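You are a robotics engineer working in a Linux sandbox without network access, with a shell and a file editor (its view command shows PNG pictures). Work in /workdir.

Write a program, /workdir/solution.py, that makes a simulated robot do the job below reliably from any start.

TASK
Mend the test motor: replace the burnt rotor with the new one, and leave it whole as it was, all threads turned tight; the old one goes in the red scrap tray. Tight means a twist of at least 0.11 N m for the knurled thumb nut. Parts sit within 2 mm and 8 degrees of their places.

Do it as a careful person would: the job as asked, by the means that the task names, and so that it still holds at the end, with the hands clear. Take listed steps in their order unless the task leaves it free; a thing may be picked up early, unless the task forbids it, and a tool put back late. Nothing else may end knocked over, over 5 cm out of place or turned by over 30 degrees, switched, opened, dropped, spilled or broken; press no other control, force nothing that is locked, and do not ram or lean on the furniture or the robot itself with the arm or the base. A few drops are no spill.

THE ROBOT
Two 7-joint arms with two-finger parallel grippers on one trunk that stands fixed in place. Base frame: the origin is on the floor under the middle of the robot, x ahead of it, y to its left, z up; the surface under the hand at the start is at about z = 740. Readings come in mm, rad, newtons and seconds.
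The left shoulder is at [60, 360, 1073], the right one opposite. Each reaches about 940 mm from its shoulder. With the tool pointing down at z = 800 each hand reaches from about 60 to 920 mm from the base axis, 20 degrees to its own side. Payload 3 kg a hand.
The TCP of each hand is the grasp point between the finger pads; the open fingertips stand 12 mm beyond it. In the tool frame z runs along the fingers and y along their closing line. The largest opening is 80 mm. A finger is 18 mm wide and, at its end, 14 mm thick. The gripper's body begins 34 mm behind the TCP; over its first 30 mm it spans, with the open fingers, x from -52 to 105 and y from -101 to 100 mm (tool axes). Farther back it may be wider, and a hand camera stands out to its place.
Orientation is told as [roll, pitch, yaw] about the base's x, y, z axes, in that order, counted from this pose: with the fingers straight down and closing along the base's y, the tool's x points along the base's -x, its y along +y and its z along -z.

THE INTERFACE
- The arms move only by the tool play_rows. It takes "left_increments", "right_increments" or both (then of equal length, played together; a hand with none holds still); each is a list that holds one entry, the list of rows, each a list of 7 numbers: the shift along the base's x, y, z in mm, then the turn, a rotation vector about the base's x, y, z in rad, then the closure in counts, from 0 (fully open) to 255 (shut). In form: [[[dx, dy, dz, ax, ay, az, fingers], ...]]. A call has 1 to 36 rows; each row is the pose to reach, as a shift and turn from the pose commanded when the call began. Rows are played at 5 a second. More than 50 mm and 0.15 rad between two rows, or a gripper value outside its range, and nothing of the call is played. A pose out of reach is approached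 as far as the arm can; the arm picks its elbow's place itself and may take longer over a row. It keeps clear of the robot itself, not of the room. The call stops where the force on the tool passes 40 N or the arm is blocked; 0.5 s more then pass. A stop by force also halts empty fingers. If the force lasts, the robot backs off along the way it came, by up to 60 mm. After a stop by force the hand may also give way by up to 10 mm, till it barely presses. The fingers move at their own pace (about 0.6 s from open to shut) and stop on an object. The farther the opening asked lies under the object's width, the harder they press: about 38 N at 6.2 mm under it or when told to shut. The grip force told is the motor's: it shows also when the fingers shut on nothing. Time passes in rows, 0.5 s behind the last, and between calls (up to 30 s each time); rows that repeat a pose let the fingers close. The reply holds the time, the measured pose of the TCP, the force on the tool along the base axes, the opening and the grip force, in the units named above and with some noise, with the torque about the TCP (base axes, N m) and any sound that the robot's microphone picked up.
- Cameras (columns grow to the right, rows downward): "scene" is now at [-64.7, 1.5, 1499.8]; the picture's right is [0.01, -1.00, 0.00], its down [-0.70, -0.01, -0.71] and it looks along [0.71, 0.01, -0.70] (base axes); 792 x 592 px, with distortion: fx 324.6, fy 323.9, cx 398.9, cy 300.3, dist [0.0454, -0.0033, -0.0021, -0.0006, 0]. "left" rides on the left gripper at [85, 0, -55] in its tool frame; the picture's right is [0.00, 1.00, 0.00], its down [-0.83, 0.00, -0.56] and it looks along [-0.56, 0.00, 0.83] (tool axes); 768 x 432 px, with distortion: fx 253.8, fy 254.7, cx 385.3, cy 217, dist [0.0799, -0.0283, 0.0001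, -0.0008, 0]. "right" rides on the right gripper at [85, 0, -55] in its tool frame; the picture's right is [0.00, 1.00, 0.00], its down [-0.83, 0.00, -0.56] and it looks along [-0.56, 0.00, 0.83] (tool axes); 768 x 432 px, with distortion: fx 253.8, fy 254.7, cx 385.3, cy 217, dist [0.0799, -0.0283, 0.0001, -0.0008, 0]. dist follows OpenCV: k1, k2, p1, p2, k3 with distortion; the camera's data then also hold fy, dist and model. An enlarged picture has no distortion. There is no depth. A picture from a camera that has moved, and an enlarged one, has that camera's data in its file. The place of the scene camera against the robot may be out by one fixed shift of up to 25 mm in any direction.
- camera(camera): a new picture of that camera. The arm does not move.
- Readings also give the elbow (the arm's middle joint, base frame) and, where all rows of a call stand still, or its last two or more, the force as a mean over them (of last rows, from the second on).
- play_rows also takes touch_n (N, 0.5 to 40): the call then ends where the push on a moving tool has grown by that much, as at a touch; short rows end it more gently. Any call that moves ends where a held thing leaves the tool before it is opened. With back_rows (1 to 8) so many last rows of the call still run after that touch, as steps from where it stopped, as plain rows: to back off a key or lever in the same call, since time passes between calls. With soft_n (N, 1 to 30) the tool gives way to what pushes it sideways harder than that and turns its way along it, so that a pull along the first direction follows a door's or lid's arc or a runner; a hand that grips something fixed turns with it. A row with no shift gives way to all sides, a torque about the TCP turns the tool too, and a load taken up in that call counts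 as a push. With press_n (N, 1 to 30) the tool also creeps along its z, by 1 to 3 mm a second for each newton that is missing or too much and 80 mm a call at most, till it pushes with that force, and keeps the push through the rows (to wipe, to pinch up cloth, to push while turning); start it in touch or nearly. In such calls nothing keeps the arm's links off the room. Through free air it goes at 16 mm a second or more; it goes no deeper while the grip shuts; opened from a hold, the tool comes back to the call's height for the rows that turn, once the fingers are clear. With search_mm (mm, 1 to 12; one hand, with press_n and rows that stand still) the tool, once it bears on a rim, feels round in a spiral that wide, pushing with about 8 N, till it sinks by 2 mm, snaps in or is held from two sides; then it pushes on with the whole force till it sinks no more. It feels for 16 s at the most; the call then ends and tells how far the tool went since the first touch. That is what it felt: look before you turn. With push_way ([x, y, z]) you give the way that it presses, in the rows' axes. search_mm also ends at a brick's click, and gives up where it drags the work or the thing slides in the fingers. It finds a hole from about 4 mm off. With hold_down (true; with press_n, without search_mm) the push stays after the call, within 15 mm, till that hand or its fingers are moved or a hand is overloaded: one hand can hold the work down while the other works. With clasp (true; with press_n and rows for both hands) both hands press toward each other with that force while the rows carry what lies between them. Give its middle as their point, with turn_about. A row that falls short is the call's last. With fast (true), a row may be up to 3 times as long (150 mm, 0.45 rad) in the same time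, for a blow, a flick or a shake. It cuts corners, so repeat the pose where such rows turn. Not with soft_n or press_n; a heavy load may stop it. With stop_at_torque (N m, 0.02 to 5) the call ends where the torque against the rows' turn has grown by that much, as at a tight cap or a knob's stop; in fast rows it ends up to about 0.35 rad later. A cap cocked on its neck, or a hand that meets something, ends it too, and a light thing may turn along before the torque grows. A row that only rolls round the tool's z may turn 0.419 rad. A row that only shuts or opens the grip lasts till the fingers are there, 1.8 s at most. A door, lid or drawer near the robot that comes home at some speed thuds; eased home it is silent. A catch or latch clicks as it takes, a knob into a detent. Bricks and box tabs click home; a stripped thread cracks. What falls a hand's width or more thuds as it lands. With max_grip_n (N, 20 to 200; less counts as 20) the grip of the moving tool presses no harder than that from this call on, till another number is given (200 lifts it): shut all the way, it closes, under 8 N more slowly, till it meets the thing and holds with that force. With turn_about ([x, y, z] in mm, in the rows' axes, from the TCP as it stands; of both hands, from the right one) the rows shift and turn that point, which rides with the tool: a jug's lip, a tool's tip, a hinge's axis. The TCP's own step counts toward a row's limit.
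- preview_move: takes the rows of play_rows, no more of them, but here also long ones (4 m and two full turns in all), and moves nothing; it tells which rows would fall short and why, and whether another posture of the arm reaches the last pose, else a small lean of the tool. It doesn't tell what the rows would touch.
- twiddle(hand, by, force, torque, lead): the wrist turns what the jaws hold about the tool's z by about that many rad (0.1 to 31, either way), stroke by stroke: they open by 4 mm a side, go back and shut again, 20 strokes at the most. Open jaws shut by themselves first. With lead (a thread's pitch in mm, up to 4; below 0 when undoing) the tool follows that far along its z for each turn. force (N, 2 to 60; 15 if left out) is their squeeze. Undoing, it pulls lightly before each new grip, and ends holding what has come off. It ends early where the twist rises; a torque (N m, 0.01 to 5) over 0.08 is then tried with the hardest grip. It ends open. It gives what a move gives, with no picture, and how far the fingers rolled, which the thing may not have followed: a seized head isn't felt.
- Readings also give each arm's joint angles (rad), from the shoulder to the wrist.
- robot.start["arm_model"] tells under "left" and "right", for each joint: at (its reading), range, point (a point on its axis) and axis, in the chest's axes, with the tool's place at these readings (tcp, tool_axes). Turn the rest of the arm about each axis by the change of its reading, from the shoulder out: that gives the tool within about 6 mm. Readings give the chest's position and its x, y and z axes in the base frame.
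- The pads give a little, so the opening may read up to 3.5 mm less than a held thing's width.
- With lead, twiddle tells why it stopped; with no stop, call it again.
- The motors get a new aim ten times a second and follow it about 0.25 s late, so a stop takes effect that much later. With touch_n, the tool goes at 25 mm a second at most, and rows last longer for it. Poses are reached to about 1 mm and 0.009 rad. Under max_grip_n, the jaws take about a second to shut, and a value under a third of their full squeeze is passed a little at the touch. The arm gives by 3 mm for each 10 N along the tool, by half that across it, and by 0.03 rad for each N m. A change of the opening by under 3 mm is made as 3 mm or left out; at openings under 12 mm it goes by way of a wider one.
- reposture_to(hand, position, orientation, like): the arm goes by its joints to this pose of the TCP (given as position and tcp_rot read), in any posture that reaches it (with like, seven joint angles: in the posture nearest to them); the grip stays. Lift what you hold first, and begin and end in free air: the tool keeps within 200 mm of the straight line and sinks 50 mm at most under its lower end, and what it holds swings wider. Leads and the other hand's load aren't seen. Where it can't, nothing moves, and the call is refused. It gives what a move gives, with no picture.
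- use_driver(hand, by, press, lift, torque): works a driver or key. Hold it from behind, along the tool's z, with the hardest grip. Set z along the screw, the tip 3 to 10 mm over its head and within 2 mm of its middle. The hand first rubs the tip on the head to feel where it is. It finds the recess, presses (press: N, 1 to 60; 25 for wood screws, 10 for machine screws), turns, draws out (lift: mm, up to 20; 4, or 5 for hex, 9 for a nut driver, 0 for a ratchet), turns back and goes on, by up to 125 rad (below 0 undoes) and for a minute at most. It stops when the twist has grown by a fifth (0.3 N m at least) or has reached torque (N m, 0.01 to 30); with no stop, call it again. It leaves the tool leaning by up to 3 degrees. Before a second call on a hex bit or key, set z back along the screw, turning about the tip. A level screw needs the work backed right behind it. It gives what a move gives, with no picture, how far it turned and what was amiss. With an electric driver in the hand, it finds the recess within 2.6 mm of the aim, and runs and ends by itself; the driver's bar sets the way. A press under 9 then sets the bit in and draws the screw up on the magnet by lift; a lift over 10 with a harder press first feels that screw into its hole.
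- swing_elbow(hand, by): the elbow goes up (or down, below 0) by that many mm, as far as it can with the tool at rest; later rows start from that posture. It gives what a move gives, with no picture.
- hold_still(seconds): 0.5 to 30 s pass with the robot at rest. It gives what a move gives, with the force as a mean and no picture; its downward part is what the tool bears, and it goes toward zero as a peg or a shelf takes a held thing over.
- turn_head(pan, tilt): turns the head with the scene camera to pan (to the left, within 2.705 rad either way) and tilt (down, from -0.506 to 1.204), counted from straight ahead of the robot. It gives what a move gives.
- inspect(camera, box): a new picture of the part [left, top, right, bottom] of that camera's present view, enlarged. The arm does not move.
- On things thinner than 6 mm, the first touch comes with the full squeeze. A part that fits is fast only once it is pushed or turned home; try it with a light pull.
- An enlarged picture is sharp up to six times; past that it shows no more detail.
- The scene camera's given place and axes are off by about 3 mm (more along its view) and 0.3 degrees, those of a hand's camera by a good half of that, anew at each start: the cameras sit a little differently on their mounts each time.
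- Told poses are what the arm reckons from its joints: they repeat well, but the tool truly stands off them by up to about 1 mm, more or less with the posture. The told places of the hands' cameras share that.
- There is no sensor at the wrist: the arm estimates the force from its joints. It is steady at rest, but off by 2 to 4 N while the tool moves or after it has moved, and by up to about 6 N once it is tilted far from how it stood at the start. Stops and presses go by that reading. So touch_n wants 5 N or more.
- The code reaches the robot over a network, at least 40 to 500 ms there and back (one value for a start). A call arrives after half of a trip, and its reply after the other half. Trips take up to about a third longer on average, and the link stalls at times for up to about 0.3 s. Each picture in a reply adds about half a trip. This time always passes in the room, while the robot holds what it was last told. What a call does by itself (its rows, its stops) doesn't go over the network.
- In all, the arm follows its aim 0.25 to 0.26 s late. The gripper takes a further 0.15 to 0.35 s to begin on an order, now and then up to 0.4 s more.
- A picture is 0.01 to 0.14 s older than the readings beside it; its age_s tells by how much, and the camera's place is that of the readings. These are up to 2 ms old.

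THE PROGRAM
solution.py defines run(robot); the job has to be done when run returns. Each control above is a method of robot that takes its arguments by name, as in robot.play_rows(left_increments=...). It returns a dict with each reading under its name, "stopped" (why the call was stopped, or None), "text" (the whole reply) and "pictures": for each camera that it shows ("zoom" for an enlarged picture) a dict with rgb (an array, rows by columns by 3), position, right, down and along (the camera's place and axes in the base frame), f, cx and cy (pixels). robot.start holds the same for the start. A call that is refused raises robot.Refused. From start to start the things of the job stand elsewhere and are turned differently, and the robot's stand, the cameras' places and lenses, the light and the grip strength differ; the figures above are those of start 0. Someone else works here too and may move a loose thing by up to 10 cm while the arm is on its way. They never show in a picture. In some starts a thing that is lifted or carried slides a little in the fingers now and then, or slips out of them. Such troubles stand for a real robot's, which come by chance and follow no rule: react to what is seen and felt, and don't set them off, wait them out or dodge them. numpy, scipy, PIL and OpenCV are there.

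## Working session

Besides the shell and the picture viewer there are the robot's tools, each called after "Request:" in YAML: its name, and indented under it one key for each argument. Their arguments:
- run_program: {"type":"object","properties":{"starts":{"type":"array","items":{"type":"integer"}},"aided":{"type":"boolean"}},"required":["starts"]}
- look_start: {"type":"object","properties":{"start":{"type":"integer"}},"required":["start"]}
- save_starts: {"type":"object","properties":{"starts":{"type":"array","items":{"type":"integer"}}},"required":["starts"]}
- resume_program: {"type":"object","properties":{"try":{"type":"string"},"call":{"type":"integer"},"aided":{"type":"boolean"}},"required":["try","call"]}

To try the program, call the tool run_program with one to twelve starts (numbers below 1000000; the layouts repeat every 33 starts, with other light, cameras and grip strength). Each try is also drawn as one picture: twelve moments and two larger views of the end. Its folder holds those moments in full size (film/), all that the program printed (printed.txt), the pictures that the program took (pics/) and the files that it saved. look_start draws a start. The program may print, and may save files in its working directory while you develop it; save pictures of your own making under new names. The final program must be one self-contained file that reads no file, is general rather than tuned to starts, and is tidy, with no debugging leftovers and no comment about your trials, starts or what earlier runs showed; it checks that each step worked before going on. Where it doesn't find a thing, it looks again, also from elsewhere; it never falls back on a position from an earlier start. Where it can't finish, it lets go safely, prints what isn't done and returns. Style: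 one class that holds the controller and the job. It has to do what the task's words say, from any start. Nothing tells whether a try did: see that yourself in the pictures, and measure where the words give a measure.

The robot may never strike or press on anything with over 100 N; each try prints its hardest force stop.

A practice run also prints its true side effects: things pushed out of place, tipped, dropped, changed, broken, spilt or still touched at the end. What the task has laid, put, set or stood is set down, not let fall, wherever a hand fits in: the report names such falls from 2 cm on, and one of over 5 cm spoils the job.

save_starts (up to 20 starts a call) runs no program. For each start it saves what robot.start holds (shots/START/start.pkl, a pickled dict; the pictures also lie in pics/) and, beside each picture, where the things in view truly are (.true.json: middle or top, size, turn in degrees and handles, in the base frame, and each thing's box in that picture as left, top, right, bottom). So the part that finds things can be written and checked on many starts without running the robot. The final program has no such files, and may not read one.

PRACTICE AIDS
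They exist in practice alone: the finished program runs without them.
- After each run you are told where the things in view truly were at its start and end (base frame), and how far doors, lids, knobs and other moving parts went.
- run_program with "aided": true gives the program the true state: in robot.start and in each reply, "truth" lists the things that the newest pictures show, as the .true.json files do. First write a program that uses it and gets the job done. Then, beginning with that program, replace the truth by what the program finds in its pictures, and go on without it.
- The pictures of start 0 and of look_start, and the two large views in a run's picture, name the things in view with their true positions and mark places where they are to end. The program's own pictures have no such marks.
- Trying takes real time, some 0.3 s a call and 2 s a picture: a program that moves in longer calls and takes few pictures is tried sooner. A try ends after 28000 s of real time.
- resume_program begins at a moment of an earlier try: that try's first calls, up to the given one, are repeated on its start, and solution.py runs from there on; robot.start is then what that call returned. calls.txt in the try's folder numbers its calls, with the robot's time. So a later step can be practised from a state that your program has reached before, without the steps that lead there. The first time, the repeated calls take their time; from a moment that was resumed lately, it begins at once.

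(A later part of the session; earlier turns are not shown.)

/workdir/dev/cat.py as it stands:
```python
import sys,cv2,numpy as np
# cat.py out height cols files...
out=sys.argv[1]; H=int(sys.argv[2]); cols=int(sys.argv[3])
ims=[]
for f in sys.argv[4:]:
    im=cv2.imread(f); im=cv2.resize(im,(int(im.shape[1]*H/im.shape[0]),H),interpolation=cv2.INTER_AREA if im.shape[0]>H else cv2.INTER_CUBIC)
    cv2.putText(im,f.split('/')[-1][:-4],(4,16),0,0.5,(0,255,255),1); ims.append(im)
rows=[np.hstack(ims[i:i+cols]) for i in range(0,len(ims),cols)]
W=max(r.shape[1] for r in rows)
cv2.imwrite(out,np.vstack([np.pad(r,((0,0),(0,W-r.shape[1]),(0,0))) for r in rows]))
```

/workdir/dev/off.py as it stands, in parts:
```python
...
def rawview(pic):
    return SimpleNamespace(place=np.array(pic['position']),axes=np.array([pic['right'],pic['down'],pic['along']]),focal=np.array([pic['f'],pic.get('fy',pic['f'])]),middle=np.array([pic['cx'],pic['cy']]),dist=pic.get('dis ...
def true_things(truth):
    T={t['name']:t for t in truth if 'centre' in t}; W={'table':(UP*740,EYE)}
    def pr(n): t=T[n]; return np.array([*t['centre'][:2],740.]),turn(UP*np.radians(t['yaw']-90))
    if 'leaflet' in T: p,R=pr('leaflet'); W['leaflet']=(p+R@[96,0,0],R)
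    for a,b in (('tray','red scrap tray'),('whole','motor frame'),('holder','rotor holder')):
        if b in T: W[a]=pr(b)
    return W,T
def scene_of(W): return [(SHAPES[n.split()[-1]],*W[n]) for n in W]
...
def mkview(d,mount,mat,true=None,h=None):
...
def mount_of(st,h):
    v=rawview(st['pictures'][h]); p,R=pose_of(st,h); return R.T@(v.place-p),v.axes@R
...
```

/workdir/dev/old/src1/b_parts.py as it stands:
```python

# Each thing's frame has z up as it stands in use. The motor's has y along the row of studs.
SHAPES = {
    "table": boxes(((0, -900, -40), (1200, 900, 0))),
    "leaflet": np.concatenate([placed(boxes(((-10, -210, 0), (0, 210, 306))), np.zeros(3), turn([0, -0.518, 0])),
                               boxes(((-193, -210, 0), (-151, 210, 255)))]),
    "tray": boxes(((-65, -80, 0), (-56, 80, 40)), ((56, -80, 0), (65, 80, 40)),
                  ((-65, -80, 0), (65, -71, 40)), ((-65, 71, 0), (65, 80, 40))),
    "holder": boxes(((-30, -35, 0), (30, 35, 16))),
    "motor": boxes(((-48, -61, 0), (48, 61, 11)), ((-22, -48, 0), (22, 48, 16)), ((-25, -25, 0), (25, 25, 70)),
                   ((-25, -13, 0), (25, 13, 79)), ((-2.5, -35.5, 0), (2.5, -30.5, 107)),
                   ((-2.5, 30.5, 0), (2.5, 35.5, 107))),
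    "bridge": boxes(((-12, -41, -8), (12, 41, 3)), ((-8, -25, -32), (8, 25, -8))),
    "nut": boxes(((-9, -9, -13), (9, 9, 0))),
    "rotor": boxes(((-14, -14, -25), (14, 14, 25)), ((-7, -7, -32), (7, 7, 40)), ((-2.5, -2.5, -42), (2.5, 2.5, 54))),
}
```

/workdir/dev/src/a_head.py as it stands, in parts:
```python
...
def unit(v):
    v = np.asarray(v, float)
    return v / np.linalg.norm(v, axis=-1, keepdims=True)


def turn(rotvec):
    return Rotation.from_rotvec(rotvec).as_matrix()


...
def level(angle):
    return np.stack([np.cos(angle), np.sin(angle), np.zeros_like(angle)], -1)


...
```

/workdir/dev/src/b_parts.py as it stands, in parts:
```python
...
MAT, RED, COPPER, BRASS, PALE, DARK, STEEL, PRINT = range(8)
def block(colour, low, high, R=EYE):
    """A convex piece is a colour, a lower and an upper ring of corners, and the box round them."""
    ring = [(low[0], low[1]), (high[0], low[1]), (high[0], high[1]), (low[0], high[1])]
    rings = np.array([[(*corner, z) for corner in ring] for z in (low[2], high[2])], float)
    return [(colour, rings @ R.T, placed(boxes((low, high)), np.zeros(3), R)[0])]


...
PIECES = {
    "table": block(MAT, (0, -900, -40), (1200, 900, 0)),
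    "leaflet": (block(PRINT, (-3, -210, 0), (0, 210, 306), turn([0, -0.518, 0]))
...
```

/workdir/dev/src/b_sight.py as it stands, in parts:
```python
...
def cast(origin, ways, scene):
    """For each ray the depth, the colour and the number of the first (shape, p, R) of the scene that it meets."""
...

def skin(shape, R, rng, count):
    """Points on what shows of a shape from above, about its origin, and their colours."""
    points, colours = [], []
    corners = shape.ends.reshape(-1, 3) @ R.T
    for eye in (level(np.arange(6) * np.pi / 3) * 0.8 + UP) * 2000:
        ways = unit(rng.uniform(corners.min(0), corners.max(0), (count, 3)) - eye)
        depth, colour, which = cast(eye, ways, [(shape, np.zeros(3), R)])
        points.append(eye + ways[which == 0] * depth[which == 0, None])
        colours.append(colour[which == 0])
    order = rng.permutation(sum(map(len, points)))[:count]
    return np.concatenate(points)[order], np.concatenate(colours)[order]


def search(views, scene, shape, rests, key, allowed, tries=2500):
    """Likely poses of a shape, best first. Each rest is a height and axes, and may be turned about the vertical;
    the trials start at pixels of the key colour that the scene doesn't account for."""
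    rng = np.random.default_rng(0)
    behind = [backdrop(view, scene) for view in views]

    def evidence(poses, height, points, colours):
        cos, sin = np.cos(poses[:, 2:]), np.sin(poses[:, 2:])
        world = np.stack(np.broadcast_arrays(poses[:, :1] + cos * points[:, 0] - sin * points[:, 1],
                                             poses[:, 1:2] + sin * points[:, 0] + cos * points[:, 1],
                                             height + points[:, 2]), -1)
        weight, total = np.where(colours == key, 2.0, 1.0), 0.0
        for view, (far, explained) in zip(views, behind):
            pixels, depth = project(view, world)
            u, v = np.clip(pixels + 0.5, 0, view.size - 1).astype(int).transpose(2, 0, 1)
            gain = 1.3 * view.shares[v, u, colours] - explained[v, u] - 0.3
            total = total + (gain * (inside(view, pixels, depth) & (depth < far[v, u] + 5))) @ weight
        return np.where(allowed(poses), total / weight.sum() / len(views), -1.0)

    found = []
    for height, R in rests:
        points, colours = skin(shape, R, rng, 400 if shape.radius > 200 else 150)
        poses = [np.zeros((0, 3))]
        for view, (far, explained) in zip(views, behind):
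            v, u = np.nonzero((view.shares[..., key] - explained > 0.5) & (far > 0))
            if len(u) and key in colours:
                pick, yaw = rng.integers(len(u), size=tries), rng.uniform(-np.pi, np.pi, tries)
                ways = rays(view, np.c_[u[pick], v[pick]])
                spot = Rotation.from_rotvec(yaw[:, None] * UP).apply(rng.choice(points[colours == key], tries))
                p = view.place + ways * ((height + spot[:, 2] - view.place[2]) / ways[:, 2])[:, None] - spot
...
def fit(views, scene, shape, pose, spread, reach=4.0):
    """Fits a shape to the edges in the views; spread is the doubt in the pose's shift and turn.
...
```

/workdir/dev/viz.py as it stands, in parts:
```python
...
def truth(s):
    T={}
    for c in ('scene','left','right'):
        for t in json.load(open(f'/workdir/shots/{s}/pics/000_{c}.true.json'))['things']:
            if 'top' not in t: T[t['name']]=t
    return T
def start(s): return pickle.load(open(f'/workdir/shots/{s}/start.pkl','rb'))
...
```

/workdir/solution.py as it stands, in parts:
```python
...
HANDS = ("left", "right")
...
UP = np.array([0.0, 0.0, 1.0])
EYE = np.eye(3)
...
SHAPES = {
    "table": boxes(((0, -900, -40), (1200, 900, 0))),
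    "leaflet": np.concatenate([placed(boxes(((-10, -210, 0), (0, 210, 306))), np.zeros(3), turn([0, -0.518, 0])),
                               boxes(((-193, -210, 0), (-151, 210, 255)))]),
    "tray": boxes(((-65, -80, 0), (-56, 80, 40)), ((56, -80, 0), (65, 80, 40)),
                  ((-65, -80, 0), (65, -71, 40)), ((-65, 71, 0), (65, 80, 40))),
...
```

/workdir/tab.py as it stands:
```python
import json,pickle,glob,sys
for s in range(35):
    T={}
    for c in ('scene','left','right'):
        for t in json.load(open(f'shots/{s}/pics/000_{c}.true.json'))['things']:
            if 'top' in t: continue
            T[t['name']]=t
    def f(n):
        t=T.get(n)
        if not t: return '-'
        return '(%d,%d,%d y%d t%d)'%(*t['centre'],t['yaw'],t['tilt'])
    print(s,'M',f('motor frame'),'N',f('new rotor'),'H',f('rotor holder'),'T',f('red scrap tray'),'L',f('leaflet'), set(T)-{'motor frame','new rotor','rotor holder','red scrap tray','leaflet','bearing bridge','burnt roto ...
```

```bash
cd /workdir/dev; sed -i "s/middle=np.array(\[pic\['cx'\],pic\['cy'\]\])/middle=np.array([pic['cx'],pic['cy']])-.5/" off.py; python cat.py /tmp/a.png 432 2 /workdir/runs/014_start{5,14,31}/s{l,r}.png; python /workdir/tab.py 2>/dev/null | head -3; cd /workdir; python tab.py | cut -c1-200
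```

```text
0 M (720,-120,798 y90 t0) N (621,-62,754 y28 t90) H (720,-300,748 y90 t0) T (720,105,760 y90 t0) L (474,-123,873 y91 t0) 
1 M (770,-20,798 y90 t0) N (684,-229,754 y-38 t90) H (770,-200,748 y90 t0) T (770,205,760 y90 t0) L (519,-17,873 y89 t0) 
2 M (720,-20,798 y90 t0) N (752,-127,755 y-79 t95) H - T (720,205,760 y90 t0) L (478,-57,873 y91 t0) 
3 M (720,30,798 y90 t0) N (649,-158,754 y171 t90) H (720,-150,748 y90 t0) T (720,255,760 y90 t0) L (479,51,873 y90 t0) 
4 M (720,-20,798 y90 t0) N (640,-121,754 y-108 t90) H (720,-200,748 y90 t0) T (720,205,760 y90 t0) L (476,-20,873 y90 t0) 
5 M (720,80,798 y90 t0) N (627,58,754 y124 t90) H (720,-100,748 y90 t0) T (720,305,760 y90 t0) L (476,80,873 y90 t0) 
6 M (770,30,798 y90 t0) N (689,-64,754 y75 t90) H (770,-150,748 y90 t0) T (770,255,760 y90 t0) L (526,30,873 y90 t0) 
7 M (720,80,798 y90 t0) N (689,-211,754 y136 t90) H (720,-100,748 y90 t0) T (720,305,760 y90 t0) L (517,63,873 y89 t0) 
8 M (720,30,798 y90 t0) N (638,-23,754 y-50 t90) H (720,-150,748 y90 t0) T (720,255,760 y90 t0) L (470,23,873 y89 t0) 
9 M (720,-70,798 y90 t0) N (756,47,754 y57 t90) H (720,-250,748 y90 t0) T (720,155,760 y90 t0) L (505,28,873 y86 t0) 
10 M (770,30,798 y90 t0) N (886,-131,754 y108 t90) H (770,-150,748 y90 t0) T (749,158,760 y1 t0) L (525,38,873 y92 t0) 
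11 M (720,-70,798 y90 t0) N (885,-163,754 y166 t90) H - T (720,155,760 y90 t0) L (472,-100,873 y88 t0) 
12 M (720,-70,798 y90 t0) N (869,-163,754 y-8 t90) H (720,-250,748 y90 t0) T (720,155,760 y90 t0) L (519,-166,873 y85 t0) 
13 M (720,-70,798 y90 t0) N (810,-9,754 y-44 t90) H (720,-250,748 y90 t0) T (720,155,760 y90 t0) L (509,23,873 y82 t0) 
14 M (720,30,798 y90 t0) N (786,83,757 y-96 t82) H (720,-150,748 y90 t0) T (720,255,760 y90 t0) L (487,13,873 y93 t0) 
15 M (770,30,798 y90 t0) N (707,85,754 y175 t90) H (770,-150,748 y90 t0) T (770,255,760 y90 t0) L (553,42,873 y93 t0) 
16 M (770,-20,798 y90 t0) N (690,46,754 y118 t90) H (770,-200,748 y90 t0) T (770,205,760 y90 t0) L (526,-20,873 y90 t0) 
17 M (720,-120,798 y90 t0) N (817,-57,754 y51 t90) H (720,-300,748 y90 t0) T (720,105,760 y90 t0) L (495,-199,873 y83 t0) 
18 M (770,30,798 y90 t0) N (675,-178,754 y146 t90) H (770,-150,748 y90 t0) T (770,255,760 y90 t0) L (549,128,873 y82 t0) 
19 M (720,30,798 y90 t0) N (825,11,754 y-53 t90) H (720,-150,748 y90 t0) T (720,255,760 y90 t0) L (540,-67,873 y94 t0) 
20 M (770,-70,798 y90 t0) N (764,50,754 y-75 t90) H (770,-250,748 y90 t0) T (770,155,760 y90 t0) L (553,5,873 y98 t0) 
21 M (720,-120,798 y90 t0) N (635,-120,754 y27 t90) H (720,-300,748 y90 t0) T (720,105,760 y90 t0) L (484,-116,873 y90 t0) 
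22 M (720,80,798 y90 t0) N (651,16,754 y173 t90) H (720,-100,748 y90 t0) T (720,305,760 y90 t0) L (510,38,873 y89 t0) 
23 M (720,-20,798 y90 t0) N (643,-132,754 y-77 t90) H (720,-200,748 y90 t0) T (720,205,760 y90 t0) L (482,-30,873 y90 t0) 
24 M (720,80,798 y90 t0) N (618,-128,754 y-104 t90) H (720,-100,748 y90 t0) T (720,305,760 y90 t0) L (496,169,873 y85 t0) 
25 M (720,-20,798 y90 t0) N (912,-160,754 y-52 t90) H (720,-200,748 y90 t0) T (720,205,760 y90 t0) L (513,-143,873 y88 t0) 
26 M (770,-70,798 y90 t0) N (833,-232,754 y-131 t90) H (770,-250,748 y90 t0) T (770,155,760 y90 t0) L (533,-113,873 y92 t0) 
27 M (720,-70,798 y90 t0) N (831,-136,754 y-71 t90) H (720,-250,748 y90 t0) T (720,155,760 y90 t0) L (494,-131,873 y90 t0) 
28 M (720,-70,798 y90 t0) N (643,-295,754 y-7 t90) H (720,-250,748 y90 t0) T (720,155,760 y90 t0) L (476,-201,873 y88 t0) 
29 M (770,-120,798 y90 t0) N (700,-262,755 y-90 t95) H - T (770,105,760 y90 t0) L (519,-114,873 y90 t0) 
30 M (720,-20,798 y90 t0) N (695,-130,754 y67 t90) H (720,-200,748 y90 t0) T (720,205,760 y90 t0) L (491,-14,873 y90 t0) 
31 M (720,30,798 y90 t0) N (646,31,754 y-126 t89) H (720,-150,748 y90 t0) T (720,255,760 y90 t0) L (477,31,873 y91 t0) 
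32 M (770,-20,798 y90 t0) N (789,98,754 y-62 t90) H (770,-200,748 y90 t0) T (770,205,760 y90 t0) L (560,-134,873 y85 t0) 
33 M (720,-120,798 y90 t0) N (621,-62,754 y28 t90) H (720,-300,748 y90 t0) T (720,105,760 y90 t0) L (474,-123,873 y91 t0) 
34 M (770,-20,798 y90 t0) N (684,-229,754 y-38 t90) H (770,-200,748 y90 t0) T (770,205,760 y90 t0) L (519,-17,873 y89 t0) 
```

View /tmp/a.png

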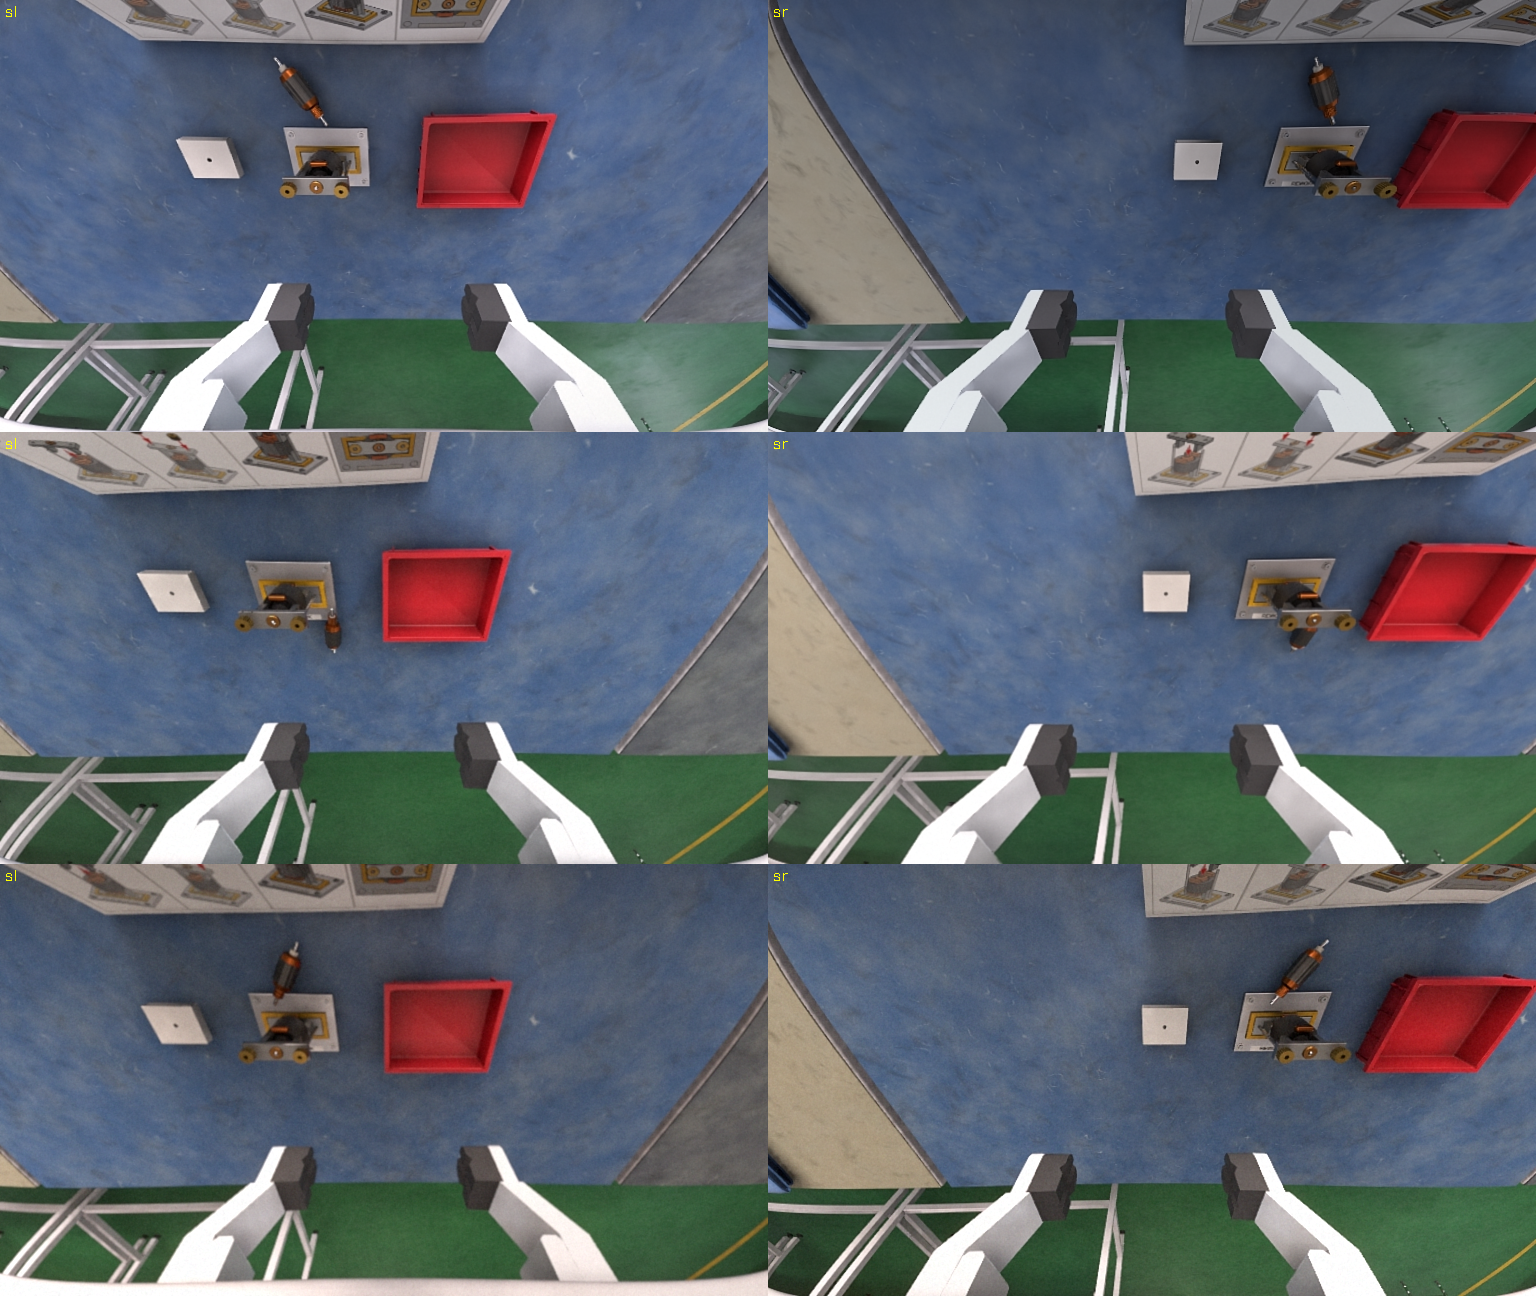

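```bash
cd /workdir/dev; python - <<'EOF'
s=open('src/b_parts.py').read()
s=s.replace('block(MAT, (0, -900, -40), (1200, 900, 0)),','block(MAT, (0, -560, -40), (1090, 560, 0)) + block(PRINT, (0, -1500, -40), (1800, 1500, -0.1)),')
open('src/b_parts.py','w').write(s)
s=open('src/b_sight.py').read()
a=s.index('def skin'); b=s.index('def search')
s=s[:a]+'''def skin(shape, R, rng, count):
    """Points on what shows of a shape's lowest 120 mm from above and in front, and their colours."""
    points, colours = [], []
    corners = shape.ends.reshape(-1, 3) @ R.T
    for eye in (level(np.arange(6) * np.pi / 3) * 0.8 + UP) * 2000:
        ways = unit(rng.uniform(corners.min(0), corners.max(0), (3 * count, 3)) - eye)
        depth, colour, which = cast(eye, ways, [(shape, np.zeros(3), R)])
        points.append(eye + ways[which == 0] * depth[which == 0, None])
        colours.append(colour[which == 0])
    points, colours = np.concatenate(points), np.concatenate(colours)
    order = rng.permutation(np.flatnonzero((points[:, 2] < 120) & (points[:, 0] > -100)))[:count]
    return points[order], colours[order]


'''+s[b:]
s=s.replace("400 if shape.radius > 200 else 150","500 if shape.radius > 200 else 150")
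open('src/b_sight.py','w').write(s)
EOF
python t7.py
```

```text
0 | leaflet [169.4 121.9   0. ] q[0.08 0.05] 0.5+0.1s | tray [ 0.6 -0.1  0. ] q[0.66 0.08 0.19] 0.6+0.3s | whole [-0.4 -1.2  0. ] q[0.25 0.16 0.71] 0.5+0.2s | holder [-176.8   10.5   -0. ] q[0.56 0.34 0.16] 0.6+0.1s | rotor [-82.6  -9.8  -0. ] q[0.14 0.1  0.06] 0.5+0.1s 
2 | leaflet [10.5  2.2 -0. ] q[0.1  0.22] 0.4+0.1s | tray [ 0.3  0.1 -0. ] q[0.67 0.66 0.36] 0.5+0.3s | whole [ 0.7 -0.6 -0. ] q[0.77 0.76 0.76] 0.5+0.4s | holder [ 1.1 -0.9  0. ] q[0.81 0.84 0.5 ] 0.4+0.1s | rotor [ 0.9 -1.  -1.1] q[0.69 0.48] 0.4+0.1s 
5 | leaflet [  1.6 -92.1   0. ] q[0.09 0.29] 0.4+0.1s | tray [ 1.1  1.6 -0. ] q[0.65 0.65 0.29] 0.5+0.3s | whole [ 1.3  0.5 -0. ] q[0.83 0.83 0.83] 0.4+0.4s | holder [ 0.7 -0.1  0. ] q[0.9 0.9 0.5] 0.4+0.1s | rotor [0.7 0.1 0.2] q[0.74 0.51 0.16] 0.5+0.2s 
9 | leaflet [2.  0.3 0. ] q[1.   0.17] 0.4+0.1s | tray [ 1.7  0.  -0. ] q[0.5  0.51 0.17] 0.4+0.3s | whole [ 1.3 -0.9 -0. ] q[0.8 0.8 0.8] 0.4+0.3s | holder [ 0.7 -1.3  0.1] q[0.96 0.95 0.48] 0.4+0.1s | rotor [ 1.4 -0.1 -0. ] q[0.68 0.44] 0.4+0.1s 
10 | leaflet [1.8 0.1 0.1] q[0.98] 0.3+0.0s | tray [ 0.5 -0.   0. ] q[0.4  0.43 0.43] 0.4+0.3s | whole [ 0.6 -0.5  0. ] q[0.71 0.72 0.72] 0.5+0.3s | holder [ 1.1 -1.   0.1] q[0.93 0.93 0.45] 0.4+0.1s | rotor [-0.7  0.5  2.4] q[0.74 0.53 0.43] 0.4+0.2s 
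13 | leaflet [0.7 1.9 0. ] q[0.93 0.49] 0.4+0.1s | tray [ 0.3  1.1 -0. ] q[0.52 0.49 0.19] 0.5+0.3s | whole [ 0.3 -0.7  0. ] q[0.73 0.73 0.73] 0.4+0.4s | holder [-0.  -1.1  0.1] q[0.94 0.93 0.47] 0.5+0.1s | rotor [ 0.6  0.8 -0. ] q[0.7  0.52] 0.4+0.1s 
14 | leaflet [ 1.3 -1.1  0. ] q[0.98 0.14 0.12] 0.4+0.1s | tray [ 0.1 -0.2  0. ] q[0.7  0.71 0.32] 0.4+0.2s | whole [ 0.2 -0.8  0. ] q[0.75 0.74 0.74] 0.5+0.4s | holder [-0.5 -0.8  0.1] q[0.93 0.93 0.41] 0.5+0.1s | rotor [ 1.  -0.9 -1.2] q[0.64 0.23 0.3 ] 0.4+0.2s 
20 | leaflet [ -4.3 -10.    0. ] q[0.41 0.13] 0.4+0.1s | tray [ 0.4 -0.6  0. ] q[0.64 0.64 0.46] 0.4+0.3s | whole [-0.2 -0.6  0. ] q[0.76 0.77 0.77] 0.5+0.4s | holder [-1.1 -0.7  0.1] q[0.93 0.92 0.51] 0.5+0.1s | rotor [-0.5  0.1  0.5] q[0.62 0.46] 0.4+0.1s 
21 | leaflet [  4.2 -11.7   0. ] q[0.31] 0.3+0.0s | tray [-1.   0.4  0. ] q[0.63 0.63 0.26] 0.4+0.2s | whole [-0.6 -0.2  0. ] q[0.78 0.78 0.32] 0.4+0.3s | holder [-0.9 -1.   0. ] q[0.78 0.76 0.5 ] 0.4+0.1s | rotor [-1.4 -0.4  0.5] q[0.75 0.55] 0.4+0.1s 
25 | leaflet [0.9 1.1 0. ] q[0.8 0.1] 0.4+0.1s | tray [-0.2 -0.1  0. ] q[0.69 0.68 0.42] 0.5+0.3s | whole [ 0.1 -0.8  0. ] q[0.81 0.79 0.79] 0.4+0.4s | holder [-0.1 -0.7  0.1] q[0.81 0.8  0.42] 0.5+0.1s | rotor [-0.6  0.3  1.3] q[0.64 0.46] 0.5+0.1s 
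29 | leaflet [ 1.5  3.4 -0. ] q[0.75 0.12] 0.4+0.1s | tray [ 0.8  0.4 -0. ] q[0.78 0.77 0.34] 0.4+0.3s | whole [ 1.1 -0.7 -0. ] q[0.82 0.82 0.82] 0.4+0.4s | holder [-0.  -1.4  0. ] q[0.77 0.74 0.43] 0.6+0.2s | rotor [ 0.1 -1.1 -0.6] q[0.71 0.51] 0.4+0.1s 
31 | leaflet [2.2 0.1 0. ] q[0.88] 0.3+0.0s | tray [1.2 0.  0. ] q[0.64 0.63 0.35] 0.3+0.2s | whole [ 1.3 -0.2  0. ] q[0.78 0.79 0.79] 0.3+0.4s | holder [ 0.5 -0.6  0.1] q[0.79 0.8  0.41] 0.4+0.1s | rotor [ 1.  -0.7  0.8] q[0.74 0.49] 0.4+0.1s 
```

```bash
cd /workdir/dev; sed -i 's/gain = 1.3 \* view.shares\[v, u, colours\] - explained\[v, u\] - 0.3/gain = np.minimum(2 * view.shares[v, u, colours] - 1, 0.3) - explained[v, u] + 0.7 * view.shares[v, u, colours]/' src/b_sight.py
cat > t8.py <<'EOF'
from off import *
LIE=turn([0,-np.pi/2,0])
def ok(P): return (abs(P[:,0]-790)<290)&(abs(P[:,1])<520)
for s in map(int,sys.argv[1:] or range(33)):
    st=viz.start(s); T=viz.truth(s); W,_=true_things(T.values()); V=[]
    for h in HANDS:
        m=mount_of(st,h); V.append(mkview(dict(pic=st['pictures'][h],last=st,hand=h),m,None))
    K={'table':(UP*740,EYE)}; print(s,[int(v.tcp[0][0]) for v in V],int(W['leaflet'][0][0]),end=' ')
    for n,key,rest,al,sp in (('leaflet',PRINT,(740,EYE),lambda P:(abs(P[:,0]-600)<150)&(np.cos(P[:,2])>.8)&(abs(P[:,1])<400),0),('tray',RED,(740,EYE),ok,0),('whole',BRASS,(740,EYE),ok,0),('holder',PALE,(740,EYE),ok,0),('rotor',COPPER,(754,LIE),ok,1)):
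        c=search(V,scene_of(K),SHAPES[n],[rest],key,al)
        r=[fit(V,scene_of(K),SHAPES[n],po,[10,10,3 if sp else .5,.1 if sp else .003,.1 if sp else .003,.2],20 if n=='leaflet' else 8) for po in c]
        if not r: print('|',n,'none',end=''); continue
        po,q=max(r,key=lambda x:x[1]); K[n]=po
        tr=W[n][0] if n in W else np.array(T['new rotor']['centre'])-po[1][:,2]*6.15 if n=='rotor' else po[0]
        print(f'| {n} {np.linalg.norm(po[0]-tr):.1f} q{np.round([x[1] for x in r],2)}',end=' ')
    print()
EOF
python t8.py
```

```text
0 [560, 623] 569 | leaflet 2.3 q[0.79] | tray 0.2 q[0.74 0.76 0.46] | whole 1.2 q[0.75 0.75] | holder 1.0 q[0.92 0.91 0.39] | rotor 0.6 q[0.68 0.52] 
1 [541, 475] 614 | leaflet 5.0 q[0.49] | tray 1.4 q[0.8  0.8  0.44] | whole 2.0 q[0.68 0.68] | holder 2.8 q[0.86 0.84 0.45] | rotor 2.4 q[0.63] 
2 [568, 534] 573 | leaflet 2.1 q[0.77] | tray 0.3 q[0.57 0.59 0.37] | whole 1.6 q[0.62 0.62] | holder 0.0 q[0.68 0.54 0.46] | rotor 3.8 q[0.58] 
3 [588, 636] 575 | leaflet 2.1 q[0.83] | tray 1.9 q[0.73 0.74 0.47] | whole 1.5 q[0.67 0.67] | holder 0.6 q[0.7  0.7  0.37] | rotor 2.9 q[0.64] 
4 [626, 507] 572 | leaflet 4.8 q[0.6] | tray 0.6 q[0.66 0.64 0.37] | whole 0.2 q[0.66 0.65] | holder 0.3 q[0.85 0.48 0.37] | rotor none
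5 [550, 644] 572 | leaflet 3.8 q[0.87] | tray 1.6 q[0.81 0.8  0.44] | whole 0.4 q[0.73 0.74] | holder 0.2 q[0.92 0.88 0.42] | rotor 1.0 q[0.77] 
6 [570, 492] 622 | leaflet 4.9 q[0.56] | tray 4.1 q[0.82 0.79 0.42] | whole 4.4 q[0.63 0.63] | holder 4.5 q[0.88 0.89 0.44] | rotor 3.3 q[0.66 0.43] 
7 [545, 586] 612 | leaflet 5.1 q[0.59] | tray 2.2 q[0.71 0.7  0.46] | whole 3.5 q[0.71 0.69] | holder 2.7 q[0.7  0.7  0.51] | rotor 2.5 q[0.55] 
8 [569, 629] 565 | leaflet 10.0 q[0.51] | tray 3.9 q[0.66 0.66 0.66] | whole 5.8 q[0.66 0.62] | holder 2.7 q[0.64 0.65 0.37] | rotor 7.0 q[0.62] 
9 [599, 499] 600 | leaflet 3.9 q[0.74] | tray 3.3 q[0.69 0.68 0.47] | whole 1.9 q[0.7  0.69] | holder 1.0 q[0.95 0.94 0.45] | rotor 2.2 q[0.68 0.45] 
10 [576, 517] 620 | leaflet 3.4 q[0.45] | tray 1.8 q[0.5  0.51 0.49] | whole 1.3 q[0.56 0.53] | holder 2.2 q[0.78 0.79 0.5 ] | rotor 2.8 q[0.67 0.39] 
11 [515, 437] 567 | leaflet 7.1 q[0.58] | tray 1.6 q[0.79 0.79 0.47] | whole 1.9 q[0.59 0.59] | holder 0.0 q[0.74 0.76 0.43] | rotor 2.7 q[0.67 0.42] 
12 [560, 511] 614 | leaflet 27.0 q[0.28] | tray 4.7 q[0.57 0.58 0.36] | whole 2.8 q[0.54 0.54] | holder 2.3 q[0.53 0.52 0.34] | rotor 3.1 q[0.53] 
13 [609, 636] 604 | leaflet 4.4 q[0.61 0.22] | tray 2.3 q[0.5 0.5 0.2] | whole 1.9 q[0.63 0.63] | holder 3.0 q[0.7  0.7  0.37] | rotor 2.9 q[0.67] 
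14 [560, 648] 582 | leaflet 2.2 q[0.72 0.15] | tray 2.9 q[0.58 0.58 0.44] | whole 1.0 q[0.67 0.65] | holder 0.9 q[0.84 0.86 0.33] | rotor none
15 [534, 631] 648 | leaflet 5.3 q[0.64 0.29] | tray 2.8 q[0.71 0.71 0.47] | whole 0.8 q[0.68 0.65] | holder 1.3 q[0.7  0.72 0.48] | rotor 3.0 q[0.66 0.51] 
16 [613, 520] 622 | leaflet 5.9 q[0.81] | tray 2.9 q[0.57 0.58 0.41] | whole 6.0 q[0.63 0.61] | holder 5.5 q[0.93 0.94 0.49] | rotor 4.0 q[0.72 0.45] 
17 [634, 563] 590 | leaflet 1.4 q[0.89] | tray 2.0 q[0.72 0.72 0.5 ] | whole 3.1 q[0.7  0.71] | holder 0.5 q[0.66 0.64 0.47] | rotor 3.3 q[0.75 0.53] 
18 [599, 600] 644 | leaflet 4.4 q[0.73 0.73 0.73] | tray 2.4 q[0.65 0.61 0.35] | whole 2.4 q[0.68 0.65] | holder 1.1 q[0.79 0.8  0.51] | rotor 4.3 q[0.6] 
19 [518, 624] 635 | leaflet 13.1 q[0.36 0.33] | tray 3.7 q[0.77 0.77 0.43] | whole 3.8 q[0.69 0.69] | holder 2.1 q[0.73 0.67 0.34] | rotor 4.3 q[0.68] 
20 [655, 593] 648 | leaflet 2.9 q[0.74 0.16] | tray 0.8 q[0.63 0.62 0.46] | whole 1.0 q[0.71 0.72] | holder 1.2 q[0.92 0.92 0.5 ] | rotor 2.5 q[0.65] 
21 [523, 485] 580 | leaflet 2.7 q[0.58] | tray 0.3 q[0.78 0.77 0.46] | whole 0.8 q[0.64 0.63] | holder 0.9 q[0.93 0.88 0.51] | rotor 2.5 q[0.72 0.51] 
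22 [576, 590] 605 | leaflet 5.3 q[0.86] | tray 1.7 q[0.67 0.67 0.27] | whole 1.6 q[0.62 0.62] | holder 1.4 q[0.83 0.84 0.44] | rotor 1.6 q[0.63 0.48] 
23 [462, 528] 578 | leaflet 3.1 q[0.81] | tray 0.9 q[0.67 0.69 0.46] | whole 2.7 q[0.66 0.65] | holder 2.3 q[0.69 0.74 0.3 ] | rotor 3.3 q[0.65 0.03 0.01] 
24 [429, 582] 591 | leaflet none| tray none| whole none| holder none| rotor none
25 [582, 565] 608 | leaflet 2.5 q[0.62] | tray 3.9 q[0.53 0.58 0.22] | whole 2.5 q[0.55 0.57] | holder 4.1 q[0.57 0.56 0.41] | rotor none
26 [624, 545] 628 | leaflet 2.0 q[0.87 0.11] | tray 1.4 q[0.81 0.8  0.5 ] | whole 2.1 q[0.66 0.67] | holder 1.6 q[0.74 0.77 0.43] | rotor 4.0 q[0.62] 
27 [612, 556] 590 | leaflet 12.2 q[0.72] | tray 1.7 q[0.65 0.64 0.45] | whole 2.4 q[0.65 0.65] | holder 2.2 q[0.94 0.95 0.38] | rotor 2.0 q[0.69] 
28 [668, 526] 571 | leaflet 50.3 q[0.37] | tray 0.8 q[0.66 0.66 0.47] | whole 1.9 q[0.67 0.67] | holder 1.8 q[0.64 0.53 0.29] | rotor 2.2 q[0.51] 
29 [680, 492] 615 | leaflet 2.9 q[0.58 0.15] | tray 1.4 q[0.75 0.75 0.48] | whole 0.9 q[0.73 0.71] | holder 0.0 q[0.74 0.75 0.46] | rotor 1.6 q[0.68 0.51] 
30 [603, 521] 587 | leaflet 3.5 q[0.79 0.13] | tray 1.5 q[0.78 0.77 0.46] | whole 2.2 q[0.68 0.68] | holder 2.5 q[0.88 0.86 0.36] | rotor 1.9 q[0.67 0.51] 
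31 [549, 651] 572 | leaflet 4.2 q[0.85] | tray 1.0 q[0.68 0.67 0.42] | whole 1.2 q[0.65 0.64] | holder 2.6 q[0.71 0.7  0.34] | rotor 3.2 q[0.72] 
32 [487, 617] 655 | leaflet 17.2 q[0.24] | tray 2.5 q[0.79 0.78 0.52] | whole 1.9 q[0.72 0.71] | holder 1.4 q[0.61 0.6  0.43] | rotor 1.6 q[0.74 0.55] 
```

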